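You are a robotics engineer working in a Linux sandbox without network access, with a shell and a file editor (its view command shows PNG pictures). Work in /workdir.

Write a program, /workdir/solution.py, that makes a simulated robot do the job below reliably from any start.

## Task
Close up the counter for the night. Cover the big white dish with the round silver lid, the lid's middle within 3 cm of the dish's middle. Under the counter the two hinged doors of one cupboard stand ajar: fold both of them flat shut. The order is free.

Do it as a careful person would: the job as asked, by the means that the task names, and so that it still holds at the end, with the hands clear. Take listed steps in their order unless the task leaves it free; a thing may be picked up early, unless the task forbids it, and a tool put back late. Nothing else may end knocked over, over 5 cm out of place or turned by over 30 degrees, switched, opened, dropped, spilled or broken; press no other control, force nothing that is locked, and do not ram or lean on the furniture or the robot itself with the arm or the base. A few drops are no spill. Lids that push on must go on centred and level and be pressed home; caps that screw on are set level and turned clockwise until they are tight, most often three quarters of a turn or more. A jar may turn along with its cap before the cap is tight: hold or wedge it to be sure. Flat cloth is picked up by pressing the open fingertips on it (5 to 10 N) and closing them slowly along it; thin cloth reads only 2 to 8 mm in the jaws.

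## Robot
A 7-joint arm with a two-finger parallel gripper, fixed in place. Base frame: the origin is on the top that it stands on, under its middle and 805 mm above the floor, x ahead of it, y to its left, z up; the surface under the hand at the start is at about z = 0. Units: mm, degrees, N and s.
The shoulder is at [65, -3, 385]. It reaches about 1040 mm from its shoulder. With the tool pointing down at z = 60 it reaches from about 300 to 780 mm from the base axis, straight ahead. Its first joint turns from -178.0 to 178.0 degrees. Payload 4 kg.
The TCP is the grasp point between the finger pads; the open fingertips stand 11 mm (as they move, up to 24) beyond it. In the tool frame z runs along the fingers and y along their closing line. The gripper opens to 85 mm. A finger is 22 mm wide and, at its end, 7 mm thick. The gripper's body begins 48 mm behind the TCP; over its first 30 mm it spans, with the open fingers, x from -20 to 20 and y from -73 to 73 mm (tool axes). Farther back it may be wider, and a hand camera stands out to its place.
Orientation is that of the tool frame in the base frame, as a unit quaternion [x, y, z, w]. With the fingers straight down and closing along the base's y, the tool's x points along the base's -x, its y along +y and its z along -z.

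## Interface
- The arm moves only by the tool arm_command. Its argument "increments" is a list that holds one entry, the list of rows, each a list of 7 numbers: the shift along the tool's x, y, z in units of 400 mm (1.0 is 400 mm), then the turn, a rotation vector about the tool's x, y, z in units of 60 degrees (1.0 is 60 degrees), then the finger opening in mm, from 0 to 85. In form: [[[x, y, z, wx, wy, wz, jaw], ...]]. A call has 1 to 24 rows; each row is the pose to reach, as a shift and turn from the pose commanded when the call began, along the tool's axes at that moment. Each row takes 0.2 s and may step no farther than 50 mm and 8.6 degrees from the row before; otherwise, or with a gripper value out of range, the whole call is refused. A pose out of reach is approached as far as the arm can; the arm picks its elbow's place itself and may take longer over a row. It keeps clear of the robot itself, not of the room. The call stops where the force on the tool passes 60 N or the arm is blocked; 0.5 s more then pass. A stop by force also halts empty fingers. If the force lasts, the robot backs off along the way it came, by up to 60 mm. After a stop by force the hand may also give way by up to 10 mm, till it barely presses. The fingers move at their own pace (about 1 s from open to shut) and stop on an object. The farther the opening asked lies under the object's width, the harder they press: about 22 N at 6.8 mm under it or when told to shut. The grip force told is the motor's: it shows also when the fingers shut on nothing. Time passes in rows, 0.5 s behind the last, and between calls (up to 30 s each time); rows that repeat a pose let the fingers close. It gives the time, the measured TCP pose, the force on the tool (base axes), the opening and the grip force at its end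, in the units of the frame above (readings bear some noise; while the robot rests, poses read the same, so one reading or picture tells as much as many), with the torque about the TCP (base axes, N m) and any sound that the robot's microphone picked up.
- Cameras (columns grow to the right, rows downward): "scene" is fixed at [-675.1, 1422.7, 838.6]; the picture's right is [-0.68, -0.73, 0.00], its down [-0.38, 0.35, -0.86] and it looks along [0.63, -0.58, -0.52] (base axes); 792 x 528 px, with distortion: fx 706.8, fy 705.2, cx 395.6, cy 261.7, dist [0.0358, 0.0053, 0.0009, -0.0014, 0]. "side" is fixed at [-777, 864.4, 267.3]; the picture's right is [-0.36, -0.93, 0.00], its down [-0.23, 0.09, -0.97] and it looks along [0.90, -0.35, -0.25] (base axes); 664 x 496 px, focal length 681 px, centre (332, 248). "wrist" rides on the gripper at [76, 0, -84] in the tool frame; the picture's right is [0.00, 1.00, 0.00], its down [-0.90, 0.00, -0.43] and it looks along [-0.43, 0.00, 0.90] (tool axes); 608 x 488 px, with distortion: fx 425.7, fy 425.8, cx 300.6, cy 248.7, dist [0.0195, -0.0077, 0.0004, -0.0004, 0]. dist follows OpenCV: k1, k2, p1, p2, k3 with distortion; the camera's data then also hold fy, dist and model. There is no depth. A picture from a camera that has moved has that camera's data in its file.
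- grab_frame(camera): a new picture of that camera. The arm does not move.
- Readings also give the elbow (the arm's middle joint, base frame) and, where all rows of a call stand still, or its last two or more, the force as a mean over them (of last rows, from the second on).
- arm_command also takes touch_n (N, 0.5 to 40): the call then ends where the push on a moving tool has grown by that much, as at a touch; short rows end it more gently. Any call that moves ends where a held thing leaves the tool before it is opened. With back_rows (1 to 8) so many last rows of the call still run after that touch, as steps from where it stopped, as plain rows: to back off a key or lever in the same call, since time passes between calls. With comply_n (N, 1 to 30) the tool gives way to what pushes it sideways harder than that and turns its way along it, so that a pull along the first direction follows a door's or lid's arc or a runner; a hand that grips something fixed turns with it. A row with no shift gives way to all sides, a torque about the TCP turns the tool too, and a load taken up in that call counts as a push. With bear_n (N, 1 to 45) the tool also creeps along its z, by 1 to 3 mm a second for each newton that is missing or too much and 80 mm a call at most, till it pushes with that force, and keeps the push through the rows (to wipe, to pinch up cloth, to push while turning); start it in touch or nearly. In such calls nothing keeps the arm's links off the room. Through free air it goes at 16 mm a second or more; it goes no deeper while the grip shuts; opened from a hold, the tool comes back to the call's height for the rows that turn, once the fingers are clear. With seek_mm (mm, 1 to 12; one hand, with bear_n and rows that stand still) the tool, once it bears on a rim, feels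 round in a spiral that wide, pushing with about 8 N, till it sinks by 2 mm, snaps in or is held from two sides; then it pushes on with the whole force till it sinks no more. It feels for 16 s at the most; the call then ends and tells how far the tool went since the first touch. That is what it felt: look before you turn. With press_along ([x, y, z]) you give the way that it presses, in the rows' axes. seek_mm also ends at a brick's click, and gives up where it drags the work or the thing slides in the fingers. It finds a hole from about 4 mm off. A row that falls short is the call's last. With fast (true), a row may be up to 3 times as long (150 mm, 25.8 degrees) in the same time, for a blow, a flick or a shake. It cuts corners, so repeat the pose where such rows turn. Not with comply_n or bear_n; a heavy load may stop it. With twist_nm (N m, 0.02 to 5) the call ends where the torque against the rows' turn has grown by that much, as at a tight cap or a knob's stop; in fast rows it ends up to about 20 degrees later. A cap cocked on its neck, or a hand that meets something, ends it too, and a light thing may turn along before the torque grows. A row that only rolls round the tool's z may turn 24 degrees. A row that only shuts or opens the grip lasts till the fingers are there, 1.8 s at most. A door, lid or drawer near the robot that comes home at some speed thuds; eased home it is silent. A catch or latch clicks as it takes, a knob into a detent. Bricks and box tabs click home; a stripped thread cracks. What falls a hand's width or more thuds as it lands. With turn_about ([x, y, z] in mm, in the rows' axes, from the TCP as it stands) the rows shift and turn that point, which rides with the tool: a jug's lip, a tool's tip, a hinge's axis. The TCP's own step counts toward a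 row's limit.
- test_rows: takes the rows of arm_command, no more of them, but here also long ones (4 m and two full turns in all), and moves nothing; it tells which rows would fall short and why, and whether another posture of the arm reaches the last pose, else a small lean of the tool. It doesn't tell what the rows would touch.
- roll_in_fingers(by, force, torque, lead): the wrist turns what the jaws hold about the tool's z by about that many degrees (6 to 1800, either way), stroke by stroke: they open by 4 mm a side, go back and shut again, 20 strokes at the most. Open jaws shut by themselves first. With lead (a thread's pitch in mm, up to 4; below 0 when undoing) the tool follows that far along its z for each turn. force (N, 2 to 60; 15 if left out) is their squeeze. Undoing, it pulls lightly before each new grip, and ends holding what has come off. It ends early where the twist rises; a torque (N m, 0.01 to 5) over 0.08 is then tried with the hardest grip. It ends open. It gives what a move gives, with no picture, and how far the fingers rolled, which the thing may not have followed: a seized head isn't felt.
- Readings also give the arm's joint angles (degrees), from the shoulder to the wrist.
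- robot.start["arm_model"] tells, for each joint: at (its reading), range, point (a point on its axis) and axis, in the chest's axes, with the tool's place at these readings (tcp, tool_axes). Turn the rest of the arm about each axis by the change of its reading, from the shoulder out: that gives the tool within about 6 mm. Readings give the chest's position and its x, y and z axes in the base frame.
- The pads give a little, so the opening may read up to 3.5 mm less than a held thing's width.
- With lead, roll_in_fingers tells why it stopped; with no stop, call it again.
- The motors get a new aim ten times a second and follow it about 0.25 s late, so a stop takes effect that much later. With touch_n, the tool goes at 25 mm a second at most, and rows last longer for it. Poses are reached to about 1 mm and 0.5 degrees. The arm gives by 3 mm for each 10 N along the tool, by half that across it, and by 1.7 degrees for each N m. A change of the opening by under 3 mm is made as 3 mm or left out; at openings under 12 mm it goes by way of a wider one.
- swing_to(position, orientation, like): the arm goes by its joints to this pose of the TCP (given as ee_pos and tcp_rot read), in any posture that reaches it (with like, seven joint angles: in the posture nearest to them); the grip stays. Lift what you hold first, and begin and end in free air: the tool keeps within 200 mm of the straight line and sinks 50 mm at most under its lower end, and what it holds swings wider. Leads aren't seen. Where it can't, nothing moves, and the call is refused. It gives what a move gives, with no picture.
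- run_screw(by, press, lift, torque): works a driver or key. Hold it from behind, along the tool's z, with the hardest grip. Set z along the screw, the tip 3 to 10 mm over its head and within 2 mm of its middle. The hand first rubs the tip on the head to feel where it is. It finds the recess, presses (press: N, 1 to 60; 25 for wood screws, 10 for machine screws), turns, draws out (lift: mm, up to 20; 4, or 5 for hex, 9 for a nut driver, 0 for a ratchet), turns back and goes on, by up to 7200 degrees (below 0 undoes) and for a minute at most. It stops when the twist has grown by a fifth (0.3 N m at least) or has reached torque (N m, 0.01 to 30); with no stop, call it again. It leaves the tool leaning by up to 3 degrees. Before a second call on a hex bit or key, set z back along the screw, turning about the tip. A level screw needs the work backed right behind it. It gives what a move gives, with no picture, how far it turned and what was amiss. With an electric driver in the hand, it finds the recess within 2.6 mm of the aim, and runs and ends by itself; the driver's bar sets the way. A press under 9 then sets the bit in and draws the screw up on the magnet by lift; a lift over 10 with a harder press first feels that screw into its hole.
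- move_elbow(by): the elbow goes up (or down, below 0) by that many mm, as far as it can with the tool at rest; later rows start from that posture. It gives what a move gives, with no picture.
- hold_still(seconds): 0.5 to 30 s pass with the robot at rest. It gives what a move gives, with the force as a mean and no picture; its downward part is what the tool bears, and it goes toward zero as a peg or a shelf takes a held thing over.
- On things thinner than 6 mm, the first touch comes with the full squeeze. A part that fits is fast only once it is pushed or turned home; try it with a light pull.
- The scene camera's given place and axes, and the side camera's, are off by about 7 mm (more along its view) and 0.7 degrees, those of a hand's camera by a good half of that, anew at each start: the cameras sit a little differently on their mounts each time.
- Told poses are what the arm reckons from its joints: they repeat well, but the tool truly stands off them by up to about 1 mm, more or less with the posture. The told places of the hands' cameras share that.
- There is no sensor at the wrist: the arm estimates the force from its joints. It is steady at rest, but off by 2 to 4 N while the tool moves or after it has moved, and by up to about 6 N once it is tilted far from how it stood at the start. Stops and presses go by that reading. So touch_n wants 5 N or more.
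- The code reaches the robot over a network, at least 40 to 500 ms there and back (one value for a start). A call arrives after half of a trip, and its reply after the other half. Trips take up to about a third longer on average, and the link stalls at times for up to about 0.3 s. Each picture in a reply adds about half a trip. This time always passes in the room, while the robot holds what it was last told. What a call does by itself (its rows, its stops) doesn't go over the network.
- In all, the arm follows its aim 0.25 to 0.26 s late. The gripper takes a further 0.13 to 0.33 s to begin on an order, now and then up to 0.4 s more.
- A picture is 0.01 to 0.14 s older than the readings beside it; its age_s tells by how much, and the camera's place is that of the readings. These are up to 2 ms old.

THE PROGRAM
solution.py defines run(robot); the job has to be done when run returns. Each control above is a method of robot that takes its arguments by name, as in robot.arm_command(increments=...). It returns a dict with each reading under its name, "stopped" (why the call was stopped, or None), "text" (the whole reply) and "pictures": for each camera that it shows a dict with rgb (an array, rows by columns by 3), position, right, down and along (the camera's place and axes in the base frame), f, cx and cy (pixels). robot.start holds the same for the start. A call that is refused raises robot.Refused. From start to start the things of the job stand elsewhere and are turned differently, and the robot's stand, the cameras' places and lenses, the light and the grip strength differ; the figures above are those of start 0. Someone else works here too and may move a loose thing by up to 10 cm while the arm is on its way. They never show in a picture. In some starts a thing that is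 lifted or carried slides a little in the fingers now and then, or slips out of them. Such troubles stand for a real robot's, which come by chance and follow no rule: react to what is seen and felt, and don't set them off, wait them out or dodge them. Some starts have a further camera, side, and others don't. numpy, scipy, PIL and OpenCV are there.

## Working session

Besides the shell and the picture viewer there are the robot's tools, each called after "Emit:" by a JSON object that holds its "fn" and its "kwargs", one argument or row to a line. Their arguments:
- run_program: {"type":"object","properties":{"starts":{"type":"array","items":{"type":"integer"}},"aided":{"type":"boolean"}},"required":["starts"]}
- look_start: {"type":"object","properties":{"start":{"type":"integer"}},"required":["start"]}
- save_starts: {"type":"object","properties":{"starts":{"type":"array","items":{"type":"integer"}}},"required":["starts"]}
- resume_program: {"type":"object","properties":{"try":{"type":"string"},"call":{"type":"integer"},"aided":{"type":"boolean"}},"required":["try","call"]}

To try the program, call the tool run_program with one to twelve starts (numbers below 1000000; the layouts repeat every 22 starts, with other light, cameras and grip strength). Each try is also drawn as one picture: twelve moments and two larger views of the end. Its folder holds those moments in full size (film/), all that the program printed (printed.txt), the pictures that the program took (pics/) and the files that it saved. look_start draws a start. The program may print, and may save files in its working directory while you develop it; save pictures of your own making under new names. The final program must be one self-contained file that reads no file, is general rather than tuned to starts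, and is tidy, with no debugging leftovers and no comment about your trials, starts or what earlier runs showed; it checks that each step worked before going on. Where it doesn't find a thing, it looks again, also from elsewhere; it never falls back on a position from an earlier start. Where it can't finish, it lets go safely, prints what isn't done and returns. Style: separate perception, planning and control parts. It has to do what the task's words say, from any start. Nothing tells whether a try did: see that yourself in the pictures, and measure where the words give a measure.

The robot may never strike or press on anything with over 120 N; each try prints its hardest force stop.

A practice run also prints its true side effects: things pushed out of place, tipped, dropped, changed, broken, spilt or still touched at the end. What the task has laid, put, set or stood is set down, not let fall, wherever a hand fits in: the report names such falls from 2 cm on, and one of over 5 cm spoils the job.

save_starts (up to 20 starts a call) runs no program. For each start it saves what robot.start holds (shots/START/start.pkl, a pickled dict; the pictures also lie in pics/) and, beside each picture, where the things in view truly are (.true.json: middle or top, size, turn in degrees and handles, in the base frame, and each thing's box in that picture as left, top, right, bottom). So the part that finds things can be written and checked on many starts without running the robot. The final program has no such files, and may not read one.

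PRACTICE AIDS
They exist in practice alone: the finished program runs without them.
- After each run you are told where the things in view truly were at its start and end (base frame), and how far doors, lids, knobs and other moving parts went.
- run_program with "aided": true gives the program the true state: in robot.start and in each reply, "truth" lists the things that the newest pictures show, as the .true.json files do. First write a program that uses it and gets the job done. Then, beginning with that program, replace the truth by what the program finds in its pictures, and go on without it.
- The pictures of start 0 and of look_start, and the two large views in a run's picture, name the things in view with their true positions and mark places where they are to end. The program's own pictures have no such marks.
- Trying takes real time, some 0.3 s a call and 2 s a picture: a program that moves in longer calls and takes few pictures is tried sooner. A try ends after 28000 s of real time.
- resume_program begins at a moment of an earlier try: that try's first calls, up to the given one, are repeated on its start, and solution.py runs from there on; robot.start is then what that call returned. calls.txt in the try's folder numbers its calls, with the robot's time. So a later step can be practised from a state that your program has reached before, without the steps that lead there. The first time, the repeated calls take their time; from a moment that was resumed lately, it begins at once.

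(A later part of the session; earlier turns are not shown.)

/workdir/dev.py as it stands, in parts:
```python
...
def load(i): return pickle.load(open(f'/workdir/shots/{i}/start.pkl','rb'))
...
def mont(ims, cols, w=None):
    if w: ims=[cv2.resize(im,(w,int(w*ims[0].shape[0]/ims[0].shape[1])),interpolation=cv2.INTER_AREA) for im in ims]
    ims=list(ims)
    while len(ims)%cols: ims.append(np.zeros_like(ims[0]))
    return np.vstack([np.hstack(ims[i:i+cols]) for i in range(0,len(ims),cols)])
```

View /workdir/runs/003_start12/film.png

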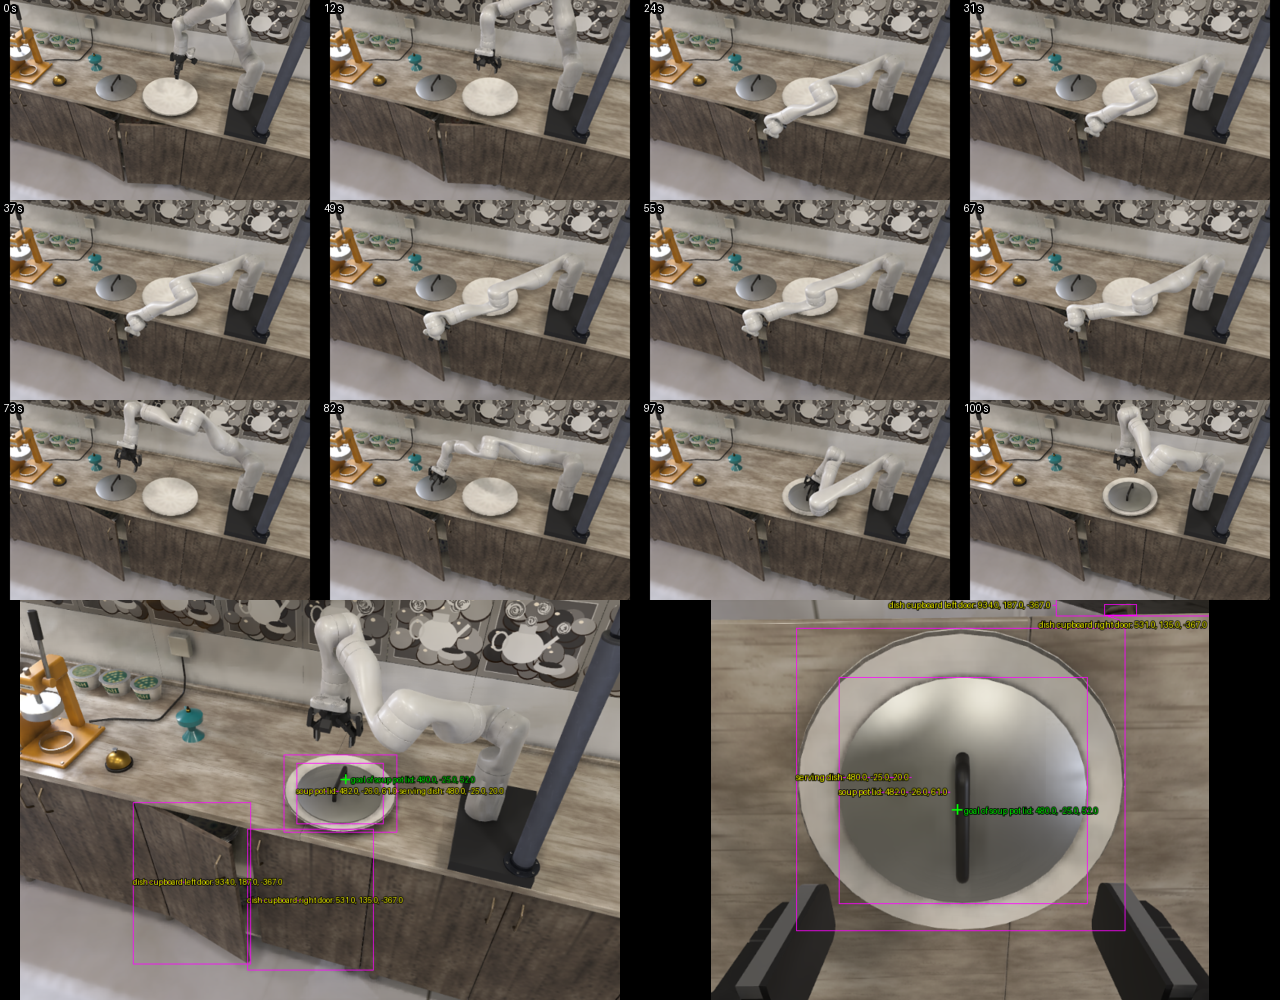

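```bash
cd /workdir; cat > solution.py <<'E'
import numpy as np, json
from scipy.spatial.transform import Rotation as Rot
UP=np.array([0,0,1.])
SH=np.array([60,0,385.])
LOG=open('log.txt','w')
def pr(*a): print(*a,file=LOG,flush=True)
def unit(v): v=np.asarray(v,float); return v/np.linalg.norm(v)
def frame(z,x):
    z=unit(z); x=unit(x-z*(x@z)); return np.column_stack([x,np.cross(z,x),z])
def span(p,R): return np.linalg.norm(p-309.5*R[:,2]-SH)
sin=lambda a:np.sin(np.radians(a)); cos=lambda a:np.cos(np.radians(a))
class Arm:
    def __init__(s,robot): s.r=robot; s.last=robot.start; s.jaw=85.; s.T={}; s.n=0; s.views=[]
    @property
    def p(s): return np.array(s.last['ee_pos'],float)
    @property
    def R(s): return Rot.from_quat(s.last['tcp_rot']).as_matrix()
    def log(s,tag):
        l=s.last; s.T.update({t['name']:t for t in l.get('truth',[])})
        pr(tag,l['time'],l['ee_pos'],'F',l['force'],'gap',l['finger_gap'],'q',np.round(l['joint angles']).astype(int).tolist(),'el',np.round(l['elbow']).astype(int).tolist(),(l['stopped'] or '')[:60],l.get('heard',''),'OOR' if 'out of reach' in l['text'] else '',[t['now'] for t in s.T.values() if 'door' in t['name']],s.T.get('soup pot lid',{}).get('centre'),s.T.get('soup pot lid',{}).get('tilt'),s.T.get('serving dish',{}).get('centre'))
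    def move(s,p,R=None,jaw=None,step=35,turn=7,hold=0,tag='',**kw):
        if jaw is not None: s.jaw=jaw
        R=s.R if R is None else R
        for _ in range(5):
            d=s.R.T@(np.asarray(p)-s.p); w=Rot.from_matrix(s.R.T@R).as_rotvec(degrees=True)
            n=max(1,int(np.ceil(max(np.linalg.norm(d)/step,np.linalg.norm(w)/turn))))
            fr=[(i+1)/n for i in range(n)]+[1]*hold
            rows=[[*(d*f/400),*(w*f/60),s.jaw] for f in fr[:24]]
            s.last=s.r.arm_command(increments=[[list(map(float,r)) for r in rows]],**kw)
            s.log(tag)
            if n<=24 or s.last['stopped']: return s.last
    def swing(s,p,R,tag):
        w=p-309.5*R[:,2]; h=np.degrees(np.arctan2(w[1],w[0]-60))
        s.last=s.r.swing_to(position=p.tolist(),orientation=Rot.from_matrix(R).as_quat().tolist(),like=[h,25,0,95,0,55,90]); s.log(tag)
    def look(s,tag,cam='wrist'):
        import pickle
        r=s.r.grab_frame(camera=cam); s.T.update({t['name']:t for t in r.get('truth',[])})
        pickle.dump(dict(pic=r['pictures'][cam],T=dict(s.T),last={k:v for k,v in s.last.items() if k!='pictures'}),open(f'v_{s.n:02d}_{tag}.pkl','wb')); s.n+=1
def viewpose(target,lean,fw,v,dist=430):
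    R=frame(-UP*cos(lean)+fw*sin(lean),v)
    axis=R@unit([-0.36,0,0.93])
    return target-dist*axis-R@[76,0,-84],R
def run(robot):
    A=Arm(robot); A.log('start'); T=A.T
    a=np.array(T['dish cupboard right door']['pivot']); b=np.array(T['dish cupboard left door']['pivot'])
    u=unit(b-a); v=np.cross(UP,u); o=(a+b)/2; o[2]=0
    dish=lambda:np.array(T['serving dish']['centre'])*[1,1,0]
    lid=lambda:np.array(T['soup pot lid']['centre'])*[1,1,0]
    A.swing(*viewpose(dish()+40*UP,0,u,v,420),'dishview'); A.look('dish')
    mid=o+u*(((dish()+lid())/2-o)@u)
    dv=(mid-30*v+300*UP,frame(-UP+0.27*v,v))
    A.move(*dv,tag='doorview'); A.look('doors')
    for sgn in (-1,1):
        tip=o+sgn*100*u-78*UP
        def pose(d,al,be):
            z=sin(be)*u-cos(be)*(sin(al)*v+cos(al)*UP); R=frame(z,cos(al)*v-sin(al)*UP)
            return tip+d*v-R@[-11,0,24],R
        for be in range(10,60,2):
            if max(span(*pose(*k,be)) for k in((115,15),(25,45)))<705: break
        pr('beta',be)
        p,R=pose(115,15,be)
        A.move(p+170*UP,R,jaw=0,tag='above')
        A.move(p,R,step=20,tag='front'); A.look('front')
        A.move(*pose(25,45,be),step=6,touch_n=30,tag='push')
        A.move(*pose(12,45,be),step=3,touch_n=30,tag='push')
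        for k in range(20):
            A.move(A.p-3*v,step=1.5,hold=2,tag='creep')
            if A.last['force']@v>(15 if A.T['dish cupboard %s door'%('right' if sgn<0 else 'left')]['now']<0.1 else 45): break
        if sgn<0: pr(list(A.last))
        A.move(A.p+45*v,tag='back'); A.look('shut')
        A.move(*pose(100,20,be),tag='back')
        A.move(p+170*UP,R,tag='up')
    A.move(*dv,jaw=85,tag='doorview'); A.last=robot.move_elbow(by=300); A.log('elbow'); A.look('doors2')
    for attempt in range(3):
      for again in range(3):
        L=lid(); z0=T['soup pot lid']['foot_top_z'][0]; fw=unit(L-SH*[1,1,0])
        for lean in range(0,60,2):
            if span(*viewpose(L+20*UP,lean,fw,v,400))<700: break
        A.move(*viewpose(L+20*UP,lean,fw,v,400),jaw=85,tag='lidview'); A.look('lidA')
        A.move(*viewpose(L+20*UP,lean+20,fw,v,400),tag='lidview'); A.look('lidB')
        H=np.array(T['soup pot lid']['handles'][0]); yaw=T['soup pot lid']['yaw']; hx=np.array([cos(yaw),sin(yaw),0]); hx*=np.sign(hx@v)
        fw=np.cross(hx,UP)
        for t in range(0,50):
            R=frame(-UP*cos(t)+fw*sin(t),hx)
            if span(H,R)<712: break
        pr('tilt',t); z=R[:,2]
        A.move(H-110*z,R,jaw=55,tag='pre'); A.look('pre')
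        if np.linalg.norm(np.array(T['soup pot lid']['handles'][0])-H)<5: break
      A.move(H,step=10,touch_n=12,tag='down')
      A.move(A.p,jaw=0,hold=3,tag='grip'); A.look('grip')
      A.move(H*[1,1,0]+122*UP,step=10,hold=2,tag='lift'); A.look('lift'); A.look('liftscene','scene')
      for psi in range(0,95,5):
          R2=Rot.from_euler('z',-psi,degrees=True).as_matrix()@R
          if span(dish()+87*UP,R2)>330: break
      pr('psi',psi)
      if A.last['finger_gap']>5: A.move(dish()+122*UP,R2,step=20,hold=2,tag='carry'); A.look('carry'); A.look('carryscene','scene')
      if A.last['finger_gap']>5: A.move(dish()+78*UP,R2,step=3,touch_n=7,tag='set')
      A.move(A.p,jaw=50,hold=3,tag='open')
      A.move(A.p+100*UP,tag='leave')
      A.move(*viewpose(dish()+40*UP,0,u,v,420),jaw=85,tag='check'); A.look('check')
      if np.linalg.norm(dish()-lid())<15: break
E
```

```text
(no output)
```

Emit:
{"fn": "run_program", "kwargs": {
  "starts": [0,1,3,4,10,12,14,24],
  "aided": true
}}

```text
start 0: the program ran to its end; ended at 95 s after 58 calls; force stops 0; side effects: none; picture: runs/004_start0/film.png
truly, at the start (base frame, mm): soup pot lid middle [622.0, 580.0, 34.0], turned 135.0 degrees; serving dish middle [357.0, 322.0, 20.0], turned 124.0 degrees; dish cupboard right door middle [240.0, 504.0, -367.0], turned to 15.0 degrees (shut 0.0, open 100.0); dish cupboard left door middle [529.0, 792.0, -367.0], turned to 15.0 degrees (shut 0.0, open 100.0)
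truly, at the end (base frame, mm): soup pot lid middle [359.0, 323.0, 61.0], turned 135.0 degrees; serving dish middle [357.0, 322.0, 20.0], turned 124.0 degrees; dish cupboard right door middle [280.0, 471.0, -367.0], turned to -0.0 degrees (shut 0.0, open 100.0); dish cupboard left door middle [562.0, 753.0, -367.0], turned to 0.0 degrees (shut 0.0, open 100.0)
truly, parts that move: dish cupboard right door turns from 0 (shut) to 100 (open) degrees: 15 at the start, -0 to 15 on the way, -0 at the end; dish cupboard left door turns from 0 (shut) to 100 (open) degrees: 15 at the start, 0 to 15 on the way, 0 at the end; order bell knob slides from 0 (shut) to 6 (open) mm: -0 at the start, -0 to -0 on the way, -0 at the end

start 1: the program ran to its end; ended at 104 s after 62 calls; force stops 0; side effects: none; picture: runs/004_start1/film.png
truly, at the start (base frame, mm): soup pot lid middle [800.0, -30.0, 34.0], turned 90.0 degrees; serving dish middle [430.0, -25.0, 20.0], turned 79.0 degrees; dish cupboard right door middle [476.0, 186.0, -367.0], turned to 15.0 degrees (shut 0.0, open 100.0); dish cupboard left door middle [884.0, 187.0, -367.0], turned to 15.0 degrees (shut 0.0, open 100.0)
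truly, at the end (base frame, mm): soup pot lid middle [431.0, -25.0, 61.0], turned 90.0 degrees; serving dish middle [430.0, -25.0, 20.0], turned 79.0 degrees; dish cupboard right door middle [481.0, 135.0, -367.0], turned to -0.0 degrees (shut 0.0, open 100.0); dish cupboard left door middle [879.0, 135.0, -367.0], turned to -0.0 degrees (shut 0.0, open 100.0)
truly, parts that move: dish cupboard right door turns from 0 (shut) to 100 (open) degrees: 15 at the start, -0 to 15 on the way, -0 at the end; dish cupboard left door turns from 0 (shut) to 100 (open) degrees: 15 at the start, -0 to 15 on the way, -0 at the end; order bell knob slides from 0 (shut) to 6 (open) mm: -0 at the start, -0 to -0 on the way, -0 at the end

start 3: the program ran to its end; ended at 184 s after 142 calls; force stops 0; side effects: none; picture: runs/004_start3/film.png
truly, at the start (base frame, mm): soup pot lid middle [800.0, 20.0, 34.0], turned 90.0 degrees; serving dish middle [430.0, 25.0, 20.0], turned 79.0 degrees; dish cupboard right door middle [476.0, 236.0, -367.0], turned to 15.0 degrees (shut 0.0, open 100.0); dish cupboard left door middle [884.0, 237.0, -367.0], turned to 15.0 degrees (shut 0.0, open 100.0); steel scourer middle [191.0, -190.0, 7.0], turned 91.0 degrees
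truly, at the end (base frame, mm): soup pot lid middle [421.0, 29.0, 62.0], turned 142.0 degrees; serving dish middle [429.0, 25.0, 20.0], turned 79.0 degrees; dish cupboard right door middle [476.0, 236.0, -367.0], turned to 15.0 degrees (shut 0.0, open 100.0); dish cupboard left door middle [884.0, 237.0, -367.0], turned to 15.0 degrees (shut 0.0, open 100.0); steel scourer middle [191.0, -190.0, 7.0], turned 91.0 degrees
truly, parts that move: dish cupboard right door turns from 0 (shut) to 100 (open) degrees: 15 at the start, 15 to 15 on the way, 15 at the end; dish cupboard left door turns from 0 (shut) to 100 (open) degrees: 15 at the start, 15 to 15 on the way, 15 at the end; order bell knob slides from 0 (shut) to 6 (open) mm: -0 at the start, -0 to -0 on the way, -0 at the end

start 4: the program ran to its end; ended at 96 s after 62 calls; force stops 0; side effects: none; picture: runs/004_start4/film.png
truly, at the start (base frame, mm): soup pot lid middle [750.0, -30.0, 34.0], turned 90.0 degrees; serving dish middle [380.0, -25.0, 20.0], turned 79.0 degrees; dish cupboard right door middle [426.0, 186.0, -367.0], turned to 15.0 degrees (shut 0.0, open 100.0); dish cupboard left door middle [834.0, 187.0, -367.0], turned to 15.0 degrees (shut 0.0, open 100.0)
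truly, at the end (base frame, mm): soup pot lid middle [381.0, -25.0, 61.0], turned 0.0 degrees; serving dish middle [380.0, -25.0, 20.0], turned 79.0 degrees; dish cupboard right door middle [431.0, 135.0, -367.0], turned to -0.0 degrees (shut 0.0, open 100.0); dish cupboard left door middle [829.0, 135.0, -367.0], turned to -0.0 degrees (shut 0.0, open 100.0)
truly, parts that move: dish cupboard right door turns from 0 (shut) to 100 (open) degrees: 15 at the start, -0 to 15 on the way, -0 at the end; dish cupboard left door turns from 0 (shut) to 100 (open) degrees: 15 at the start, -0 to 15 on the way, -0 at the end; order bell knob slides from 0 (shut) to 6 (open) mm: -0 at the start, -0 to -0 on the way, -0 at the end

start 10: the program ran to its end; ended at 111 s after 61 calls; force stops 0; side effects: none; picture: runs/004_start10/film.png
truly, at the start (base frame, mm): soup pot lid middle [474.0, -516.0, 34.0], turned 45.0 degrees; serving dish middle [216.0, -251.0, 20.0], turned 34.0 degrees; dish cupboard right door middle [398.0, -134.0, -367.0], turned to 15.0 degrees (shut 0.0, open 100.0); dish cupboard left door middle [686.0, -423.0, -367.0], turned to 15.0 degrees (shut 0.0, open 100.0)
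truly, at the end (base frame, mm): soup pot lid middle [216.0, -251.0, 61.0], turned -45.0 degrees; serving dish middle [216.0, -251.0, 20.0], turned 34.0 degrees; dish cupboard right door middle [365.0, -174.0, -367.0], turned to -0.0 degrees (shut 0.0, open 100.0); dish cupboard left door middle [646.0, -456.0, -367.0], turned to -0.0 degrees (shut 0.0, open 100.0)
truly, parts that move: dish cupboard right door turns from 0 (shut) to 100 (open) degrees: 15 at the start, -0 to 15 on the way, -0 at the end; dish cupboard left door turns from 0 (shut) to 100 (open) degrees: 15 at the start, 0 to 15 on the way, -0 at the end; order bell knob slides from 0 (shut) to 6 (open) mm: -0 at the start, -0 to -0 on the way, -0 at the end

start 12: the program ran to its end; ended at 130 s after 81 calls; force stops 0; side effects: none; picture: runs/004_start12/film.png
truly, at the start (base frame, mm): soup pot lid middle [850.0, -30.0, 34.0], turned 90.0 degrees; serving dish middle [480.0, -25.0, 20.0], turned 79.0 degrees; dish cupboard right door middle [526.0, 186.0, -367.0], turned to 15.0 degrees (shut 0.0, open 100.0); dish cupboard left door middle [934.0, 187.0, -367.0], turned to 15.0 degrees (shut 0.0, open 100.0); steel scourer middle [76.0, -141.0, 7.0], turned 91.0 degrees
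truly, at the end (base frame, mm): soup pot lid middle [481.0, -26.0, 61.0], turned 90.0 degrees; serving dish middle [480.0, -25.0, 20.0], turned 79.0 degrees; dish cupboard right door middle [531.0, 135.0, -367.0], turned to -0.0 degrees (shut 0.0, open 100.0); dish cupboard left door middle [929.0, 135.0, -367.0], turned to -0.0 degrees (shut 0.0, open 100.0)
truly, parts that move: dish cupboard right door turns from 0 (shut) to 100 (open) degrees: 15 at the start, -0 to 15 on the way, -0 at the end; dish cupboard left door turns from 0 (shut) to 100 (open) degrees: 15 at the start, -0 to 15 on the way, -0 at the end; order bell knob slides from 0 (shut) to 6 (open) mm: -0 at the start, -0 to -0 on the way, -0 at the end

start 14: the program ran to its end; ended at 123 s after 63 calls; force stops 0; side effects: none; picture: runs/004_start14/film.png
truly, at the start (base frame, mm): soup pot lid middle [509.0, -552.0, 34.0], turned 45.0 degrees; serving dish middle [251.0, -286.0, 20.0], turned 34.0 degrees; dish cupboard right door middle [433.0, -170.0, -367.0], turned to 15.0 degrees (shut 0.0, open 100.0); dish cupboard left door middle [721.0, -458.0, -367.0], turned to 15.0 degrees (shut 0.0, open 100.0)
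truly, at the end (base frame, mm): soup pot lid middle [253.0, -286.0, 61.0], turned 45.0 degrees; serving dish middle [251.0, -286.0, 20.0], turned 34.0 degrees; dish cupboard right door middle [400.0, -209.0, -367.0], turned to -0.0 degrees (shut 0.0, open 100.0); dish cupboard left door middle [682.0, -491.0, -367.0], turned to -0.0 degrees (shut 0.0, open 100.0)
truly, parts that move: dish cupboard right door turns from 0 (shut) to 100 (open) degrees: 15 at the start, -0 to 15 on the way, -0 at the end; dish cupboard left door turns from 0 (shut) to 100 (open) degrees: 15 at the start, -0 to 15 on the way, -0 at the end; order bell knob slides from 0 (shut) to 6 (open) mm: -0 at the start, -0 to -0 on the way, -0 at the end

start 24: the program ran to its end; ended at 88 s after 59 calls; force stops 0; side effects: none; picture: runs/004_start24/film.png
truly, at the start (base frame, mm): soup pot lid middle [622.0, 580.0, 34.0], turned 135.0 degrees; serving dish middle [357.0, 322.0, 20.0], turned 124.0 degrees; dish cupboard right door middle [240.0, 504.0, -367.0], turned to 15.0 degrees (shut 0.0, open 100.0); dish cupboard left door middle [529.0, 792.0, -367.0], turned to 15.0 degrees (shut 0.0, open 100.0)
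truly, at the end (base frame, mm): soup pot lid middle [358.0, 323.0, 61.0], turned 135.0 degrees; serving dish middle [357.0, 322.0, 20.0], turned 124.0 degrees; dish cupboard right door middle [280.0, 471.0, -367.0], turned to -0.0 degrees (shut 0.0, open 100.0); dish cupboard left door middle [562.0, 753.0, -367.0], turned to -0.0 degrees (shut 0.0, open 100.0)
truly, parts that move: dish cupboard right door turns from 0 (shut) to 100 (open) degrees: 15 at the start, -0 to 15 on the way, -0 at the end; dish cupboard left door turns from 0 (shut) to 100 (open) degrees: 15 at the start, -0 to 15 on the way, -0 at the end; order bell knob slides from 0 (shut) to 6 (open) mm: -0 at the start, -0 to -0 on the way, -0 at the end
```

```bash
cd /workdir/runs; grep -v creep 004_start3/log.txt | cut -c1-230 | head -12; echo ...; grep -v creep 004_start3/log.txt | cut -c1-250 | tail -n +22 | awk '{$2="";print}' | cut -c1-220 | tail -32
```

```text
start 0.0 [415.5, -197.5, 246.6] F [0.0, 0.0, 0.0] gap 85.2 q [-13, 25, 22, 109, -12, 49, -138] el [235, -46, 765]    [15.0, 15.0] [800.0, 20.0, 34.0] 0 [430.0, 25.0, 20.0]
dishview 5.0 [441.0, -107.4, 272.4] F [1.4, 1.1, -0.5] gap 85.2 q [-4, 22, 17, 107, -9, 54, -75] el [218, -17, 775] the arm was blocked; the commanded pose is now the measured    [15.0, 15.0] [800.0, 20.0, 34.0] 0 [430.0, 25.0, 20
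doorview 6.4 [437.7, -104.5, 272.3] F [-0.7, 0.2, -0.2] gap 85.2 q [-3, 22, 18, 107, -9, 55, -80] el [220, -13, 774] stopped in row 3: the arm was blocked (hand on something out   [15.0, 15.0] [800.0, 20.0, 34.0] 0 [430.0, 25.0, 2
beta 10
above 11.2 [528.5, 175.9, 167.5] F [0.9, -0.7, 0.4] gap 0.0 q [72, 80, 97, 107, -81, 80, -175] el [204, 389, 455]   OOR [15.0, 15.0] [800.0, 20.0, 34.0] 0 [430.0, 25.0, 20.0]
front 12.3 [528.5, 176.3, 165.3] F [2.1, -0.8, -0.3] gap 0.0 q [70, 88, 106, 107, -87, 91, -175] el [215, 391, 392]   OOR [15.0, 15.0] [800.0, 20.0, 34.0] 0 [430.0, 25.0, 20.0]
push 13.6 [528.2, 178.2, 164.4] F [1.4, -1.6, 0.2] gap 0.0 q [70, 88, 105, 107, -87, 90, -175] el [213, 392, 397]   OOR [15.0, 15.0] [800.0, 20.0, 34.0] 0 [430.0, 25.0, 20.0]
push 14.5 [528.2, 178.1, 163.3] F [1.3, 0.3, 0.3] gap 0.0 q [70, 88, 105, 107, -87, 90, -175] el [213, 392, 396]   OOR [15.0, 15.0] [800.0, 20.0, 34.0] 0 [430.0, 25.0, 20.0]
push 15.4 [527.3, 178.5, 162.3] F [1.5, -1.0, 0.0] gap 0.0 q [71, 88, 105, 107, -87, 90, -175] el [212, 393, 396]   OOR [15.0, 15.0] [800.0, 20.0, 34.0] 0 [430.0, 25.0, 20.0]
push 16.2 [526.6, 179.9, 161.0] F [1.9, -0.5, -0.2] gap 0.0 q [71, 88, 105, 107, -87, 90, -176] el [210, 393, 395]   OOR [15.0, 15.0] [800.0, 20.0, 34.0] 0 [430.0, 25.0, 20.0]
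push 17.1 [526.6, 179.9, 160.2] F [0.5, -0.4, -0.3] gap 0.0 q [71, 88, 105, 107, -87, 89, -175] el [208, 394, 393]   OOR [15.0, 15.0] [800.0, 20.0, 34.0] 0 [430.0, 25.0, 20.0]
push 18.2 [525.3, 181.7, 158.6] F [0.5, -0.5, -1.7] gap 0.0 q [72, 88, 104, 107, -87, 88, -176] el [205, 395, 395]   OOR [15.0, 15.0] [800.0, 20.0, 34.0] 0 [430.0, 25.0, 20.0]
...
leave  [726.2, 64.6, 98.6] F [2.1, -1.1, -1.9] gap 50.0 q [43, 81, 79, 82, -89, 62, -176] el [373, 274, 446] OOR [15.0, 15.0] [750.0, 28.0, 34.0] 0 [430.0, 25.0, 20.0]
check  [724.1, 65.1, 100.4] F [0.5, -0.9, -1.1] gap 85.2 q [42, 79, 76, 83, -87, 60, -176] el [372, 272, 460] OOR [15.0, 15.0] [750.0, 28.0, 34.0] 0 [430.0, 25.0, 20.0]
lidview  [724.0, 65.1, 100.3] F [0.6, -0.7, -1.0] gap 85.2 q [42, 79, 76, 83, -87, 60, -176] el [372, 272, 460] OOR [15.0, 15.0] [750.0, 28.0, 34.0] 0 [430.0, 25.0, 20.0]
lidview  [722.8, 65.7, 101.7] F [0.8, -2.3, 0.7] gap 85.2 q [43, 80, 78, 83, -89, 62, -175] el [371, 275, 452] OOR [15.0, 15.0] [750.0, 28.0, 34.0] 0 [430.0, 25.0, 20.0]
tilt 
pre  [722.7, 65.5, 101.4] F [0.8, -2.2, 0.8] gap 55.2 q [43, 80, 78, 83, -89, 62, -175] el [371, 275, 452] OOR [15.0, 15.0] [750.0, 28.0, 34.0] 0 [430.0, 25.0, 20.0]
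down  [750.7, 27.8, 58.6] F [4.3, -0.7, 0.0] gap 55.2 q [36, 84, 76, 77, -92, 60, -173] el [404, 240, 421] [15.0, 15.0] [751.0, 27.0, 34.0] 0 [430.0, 25.0, 20.0]
grip  [750.6, 27.8, 58.9] F [1.0, 0.2, 0.4] gap 13.6 q [36, 84, 76, 77, -92, 60, -174] el [404, 240, 421] [15.0, 15.0] [750.0, 28.0, 34.0] 0 [430.0, 25.0, 20.0]
lift  [749.7, 28.0, 121.8] F [1.6, -3.0, -3.6] gap 13.6 q [37, 79, 79, 77, -87, 64, -175] el [397, 240, 461] [15.0, 15.0] [750.0, 28.0, 97.0] 0 [430.0, 25.0, 20.0]
psi 
carry  [747.6, 28.5, 122.1] F [1.4, -2.1, -3.8] gap 13.6 q [38, 81, 83, 78, -90, 67, -175] el [396, 245, 446] OOR [15.0, 15.0] [747.0, 28.0, 97.0] 0 [430.0, 25.0, 20.0]
set  [741.7, 30.3, 122.8] F [0.0, -0.3, -3.2] gap 13.6 q [38, 80, 82, 80, -90, 66, -175] el [393, 250, 449] OOR [15.0, 15.0] [742.0, 30.0, 98.0] 0 [430.0, 25.0, 20.0]
set  [738.9, 31.1, 122.3] F [0.6, -2.3, -2.7] gap 13.6 q [38, 80, 82, 80, -90, 67, -176] el [392, 250, 450] OOR [15.0, 15.0] [739.0, 31.0, 98.0] 1 [430.0, 25.0, 20.0]
set  [733.7, 33.2, 122.1] F [1.5, -1.7, -2.6] gap 13.6 q [39, 80, 82, 81, -90, 66, -175] el [388, 255, 451] OOR [15.0, 15.0] [733.0, 33.0, 98.0] 0 [430.0, 25.0, 20.0]
set  [730.7, 33.4, 122.2] F [1.7, -1.3, -1.6] gap 13.6 q [39, 80, 82, 81, -89, 66, -175] el [388, 255, 453] OOR [15.0, 15.0] [730.0, 33.0, 98.0] 1 [430.0, 25.0, 20.0]
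set  [726.9, 34.4, 122.3] F [1.6, -0.5, -3.1] gap 13.6 q [40, 80, 82, 82, -90, 66, -175] el [386, 257, 455] OOR [15.0, 15.0] [726.0, 35.0, 98.0] 1 [430.0, 25.0, 20.0]
open  [726.9, 34.2, 122.1] F [1.3, -0.6, -0.8] gap 50.4 q [40, 80, 82, 82, -90, 66, -175] el [386, 257, 455] [15.0, 15.0] [730.0, 37.0, 55.0] 9 [430.0, 25.0, 20.0]
leave  [726.6, 36.7, 134.0] F [-0.7, -2.3, 0.3] gap 50.4 q [40, 80, 85, 82, -90, 69, -175] el [384, 260, 452] OOR [15.0, 15.0] [730.0, 37.0, 55.0] 9 [430.0, 25.0, 20.0]
check  [726.0, 37.3, 134.8] F [2.2, -0.4, -0.4] gap 85.2 q [40, 78, 82, 82, -89, 67, -175] el [383, 259, 463] OOR [15.0, 15.0] [730.0, 37.0, 55.0] 9 [430.0, 25.0, 20.0]
lidview  [726.0, 37.2, 134.8] F [2.1, -0.3, -0.2] gap 85.2 q [40, 78, 82, 82, -89, 67, -175] el [383, 259, 463] OOR [15.0, 15.0] [730.0, 37.0, 55.0] 9 [430.0, 25.0, 20.0]
lidview  [724.6, 36.9, 135.9] F [1.1, -1.0, -0.9] gap 85.2 q [40, 78, 83, 83, -89, 67, -176] el [382, 260, 463] OOR [15.0, 15.0] [730.0, 37.0, 55.0] 9 [430.0, 25.0, 20.0]
tilt 
pre  [724.6, 36.8, 135.7] F [1.1, -1.2, -0.8] gap 55.2 q [40, 78, 83, 83, -89, 67, -176] el [382, 260, 463] OOR [15.0, 15.0] [730.0, 37.0, 55.0] 9 [430.0, 25.0, 20.0]
down  [734.3, 37.0, 80.3] F [0.2, -2.0, 0.6] gap 55.2 q [39, 83, 79, 81, -92, 63, -176] el [392, 255, 429] [15.0, 15.0] [730.0, 37.0, 55.0] 9 [430.0, 25.0, 20.0]
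grip  [734.3, 37.2, 80.4] F [0.3, -2.3, 1.3] gap 13.6 q [39, 83, 79, 81, -92, 63, -176] el [392, 255, 429] [15.0, 15.0] [730.0, 38.0, 55.0] 9 [430.0, 25.0, 20.0]
lift  [733.8, 38.0, 107.2] F [-1.0, -1.5, -2.2] gap 13.6 q [39, 80, 78, 81, -89, 63, -176] el [389, 253, 455] OOR [15.0, 15.0] [730.0, 39.0, 82.0] 9 [430.0, 25.0, 20.0]
psi 
carry  [429.3, 23.5, 121.4] F [0.1, -0.4, -3.0] gap 13.6 q [51, 68, 82, 123, -75, 71, -150] el [316, 298, 537] [15.0, 15.0] [424.0, 25.0, 97.0] 12 [429.0, 25.0, 20.0]
set  [429.2, 23.7, 102.5] F [-1.0, 0.2, -3.2] gap 13.6 q [50, 70, 79, 123, -78, 70, -149] el [323, 297, 525] stopped in row 9: the force on the tool changed by as much a [15.0, 15.0] [425.0, 26.0, 77.0] 8 [429.0, 25.0, 2
open  [429.6, 24.1, 102.7] F [1.5, -0.3, -1.2] gap 50.4 q [50, 70, 79, 123, -78, 70, -149] el [322, 298, 525] [15.0, 15.0] [421.0, 29.0, 62.0] 2 [429.0, 25.0, 20.0]
leave  [429.7, 24.9, 203.3] F [1.0, -0.5, -0.5] gap 50.4 q [54, 59, 91, 119, -62, 76, -156] el [281, 290, 594] [15.0, 15.0] [421.0, 29.0, 62.0] 2 [429.0, 25.0, 20.0]
check  [430.0, 62.0, 274.7] F [0.5, 0.2, 0.2] gap 85.2 q [53, 81, 125, 112, -66, 118, -175] el [324, 323, 445] OOR [15.0, 15.0] [421.0, 29.0, 62.0] 2 [429.0, 25.0, 20.0]
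```

```bash
cd /workdir/runs; for s in 0 1 12; do echo == $s; grep -E "^(beta|push|creep)" 004_start$s/log.txt | sed -E 's/ gap.* el \[[^]]*\]//; s/\] \[[0-9., -]*\] [0-9]+ \[.*$/]/' | awk '{$2="";print}' | cut -c1-130; done | head -70;  grep "^\[" 004_start0/log.txt
```

```text
== 0
beta 
push  [305.2, 574.2, -69.1] F [-2.2, -0.6, 0.5] click [-0.0, 15.0]
push  [312.9, 567.3, -69.7] F [-0.8, -0.2, 1.7] [-0.0, 15.0]
creep  [315.2, 565.1, -69.5] F [-1.2, 1.1, 2.4] [-0.0, 15.0]
creep  [317.3, 562.9, -69.8] F [-2.1, 0.7, 2.9] [-0.0, 15.0]
creep  [319.1, 561.1, -69.6] F [-1.0, -0.4, 1.1] [-0.0, 15.0]
creep  [321.1, 558.6, -69.3] F [-1.7, -0.6, 3.0] [-0.0, 15.0]
creep  [321.1, 558.4, -69.3] F [-4.4, 3.1, 2.8] [-0.0, 15.0]
creep  [321.1, 558.3, -69.2] F [-6.3, 5.2, 2.1] [-0.0, 15.0]
creep  [321.1, 558.2, -69.1] F [-8.4, 7.1, 1.7] [-0.0, 15.0]
creep  [321.1, 558.1, -69.0] F [-10.3, 9.0, 1.0] [-0.0, 15.0]
creep  [321.1, 558.0, -69.1] F [-12.5, 10.2, 0.1] [-0.0, 15.0]
beta 
push  [441.5, 703.8, -75.9] F [-3.3, 1.5, 1.7] click [-0.0, 0.0]
push  [448.1, 696.3, -76.6] F [-2.3, 4.3, 3.1] [-0.0, 0.0]
creep  [448.0, 695.6, -76.3] F [-3.7, 6.8, 1.7] [-0.0, 0.0]
creep  [448.0, 695.3, -76.2] F [-4.9, 9.1, 0.3] [-0.0, 0.0]
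creep  [448.0, 694.7, -75.9] F [-6.9, 12.1, -1.2] [-0.0, 0.0]
creep  [448.2, 694.6, -75.8] F [-8.6, 12.9, -1.9] [-0.0, 0.0]
== 1
beta 
push  [576.6, 193.2, -69.3] F [0.3, 3.6, 0.3] click [-0.0, 15.0]
push  [575.2, 178.9, -68.5] F [2.4, 4.6, 2.1] [-0.0, 15.0]
creep  [575.8, 176.5, -68.3] F [-0.5, 3.1, 1.5] [-0.0, 15.0]
creep  [575.0, 172.9, -69.0] F [0.8, 2.9, 0.9] [-0.0, 15.0]
creep  [575.3, 169.8, -68.5] F [-0.6, 2.8, 1.1] [-0.0, 15.0]
creep  [575.6, 168.4, -68.4] F [0.4, 4.3, 0.6] [-0.0, 15.0]
creep  [575.6, 168.3, -68.3] F [-0.6, 7.6, 0.5] [-0.0, 15.0]
creep  [575.5, 168.3, -68.2] F [-1.1, 9.5, 0.6] [-0.0, 15.0]
creep  [575.5, 168.3, -68.2] F [0.0, 13.8, 1.3] [-0.0, 15.0]
creep  [575.4, 168.2, -68.0] F [-0.3, 17.1, -0.6] [-0.0, 15.0]
beta 
push  [765.8, 190.3, -71.4] F [0.8, 3.0, 0.6] click [-0.0, -0.0]
push  [766.5, 176.7, -71.4] F [2.0, 2.2, -0.9] [-0.0, -0.0]
creep  [765.6, 173.3, -72.2] F [1.2, 2.4, 0.0] [-0.0, -0.0]
creep  [766.0, 170.5, -71.8] F [0.7, 4.3, -0.5] [-0.0, -0.0]
creep  [765.2, 167.8, -71.9] F [2.5, 3.1, -0.4] [-0.0, -0.0]
creep  [765.9, 167.0, -72.4] F [3.4, 6.3, -1.0] [-0.0, -0.0]
creep  [765.8, 166.9, -72.3] F [4.0, 9.0, -1.9] [-0.0, -0.0]
creep  [765.7, 166.8, -72.2] F [3.9, 10.9, -2.4] [-0.0, -0.0]
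creep  [765.8, 166.8, -72.1] F [3.2, 12.0, -2.3] [-0.0, -0.0]
creep  [765.7, 166.7, -72.0] F [4.5, 14.0, -3.2] [-0.0, -0.0]
creep  [765.6, 166.6, -71.9] F [3.4, 16.7, -3.5] [-0.0, -0.0]
== 12
beta 
push  [624.4, 192.6, -68.8] F [1.5, -1.4, 2.7] click [-0.0, 15.0]
push  [627.0, 178.9, -69.6] F [0.6, -1.9, 1.0] [-0.0, 15.0]
creep  [626.4, 176.2, -69.2] F [0.7, -1.5, 1.4] [-0.0, 15.0]
creep  [626.6, 173.3, -69.8] F [1.3, -1.3, 1.6] [-0.0, 15.0]
creep  [626.7, 170.0, -69.6] F [1.9, -2.0, 1.6] [-0.0, 15.0]
creep  [626.4, 168.2, -69.6] F [2.0, -0.2, 1.6] [-0.0, 15.0]
creep  [626.4, 168.1, -69.5] F [0.8, 3.1, 1.4] [-0.0, 15.0]
creep  [626.3, 168.1, -69.4] F [1.6, 5.4, 0.6] [-0.0, 15.0]
creep  [626.2, 168.0, -69.3] F [1.8, 8.6, 0.4] [-0.0, 15.0]
creep  [626.2, 168.0, -69.2] F [1.5, 11.5, 0.1] [-0.0, 15.0]
creep  [626.1, 167.9, -69.1] F [1.8, 14.9, -0.8] [-0.0, 15.0]
creep  [625.9, 168.0, -69.1] F [1.3, 18.0, -1.2] [-0.0, 15.0]
beta 
push  [812.9, 188.5, -73.9] F [-0.2, -3.7, 0.9] click [-0.0, -0.0]
push  [813.0, 173.9, -74.1] F [1.6, -4.8, 0.8] [-0.0, -0.0]
creep  [812.3, 170.9, -73.8] F [0.9, -2.9, 0.4] [-0.0, -0.0]
creep  [813.4, 167.9, -73.9] F [-0.4, -2.6, 0.7] [-0.0, -0.0]
creep  [813.2, 165.1, -74.0] F [-0.8, -2.3, 1.0] [-0.0, -0.0]
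creep  [812.4, 164.9, -74.2] F [-1.0, 1.8, 1.3] [-0.0, -0.0]
creep  [812.3, 164.9, -74.0] F [-2.5, 3.3, 1.2] [-0.0, -0.0]
creep  [812.1, 165.0, -73.5] F [0.3, 5.3, -0.9] [-0.0, -0.0]
creep  [812.0, 165.0, -73.5] F [0.9, 7.8, -0.8] [-0.0, -0.0]
creep  [812.0, 164.9, -73.5] F [1.9, 10.6, -1.9] [-0.0, -0.0]
creep  [812.0, 164.9, -73.5] F [0.1, 13.0, -2.0] [-0.0, -0.0]
['stopped', 'text', 'time', 'ee_pos', 'tcp_rot', 'force', 'mean force', 'wrist_torque', 'finger_gap', 'gripper_force', 'joint angles', 'elbow', "joints allow a turn about the tool's z of", 'chest position', 'chest axes', 'truth', 'pictures']
```

```bash
cd /workdir; ls runs/004_start3/film | head -14 | tr '\n' ' '; python3 - <<'E'
from dev import *
fs=sorted(glob.glob('runs/004_start12/v_*.pkl'))
ims=[]
for f in fs:
    if 'scene' in f or '04_front' in f or '05_shut' in f: continue
    im=pickle.load(open(f,'rb'))['pic']['rgb'][:,:,::-1].copy(); cv2.putText(im,f.split('v_')[1][:-4],(10,30),0,1,(0,0,255),2); ims.append(im)
cv2.imwrite('tmp/a.png',mont(ims[:12],4,400))
print(len(ims))
E
```

```text
00_0s.png 01_16s.png 02_27s.png 03_46s.png 04_63s.png 05_80s.png 06_91s.png 07_108s.png 08_135s.png 09_148s.png 10_166s.png 11_184s.png 18
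```

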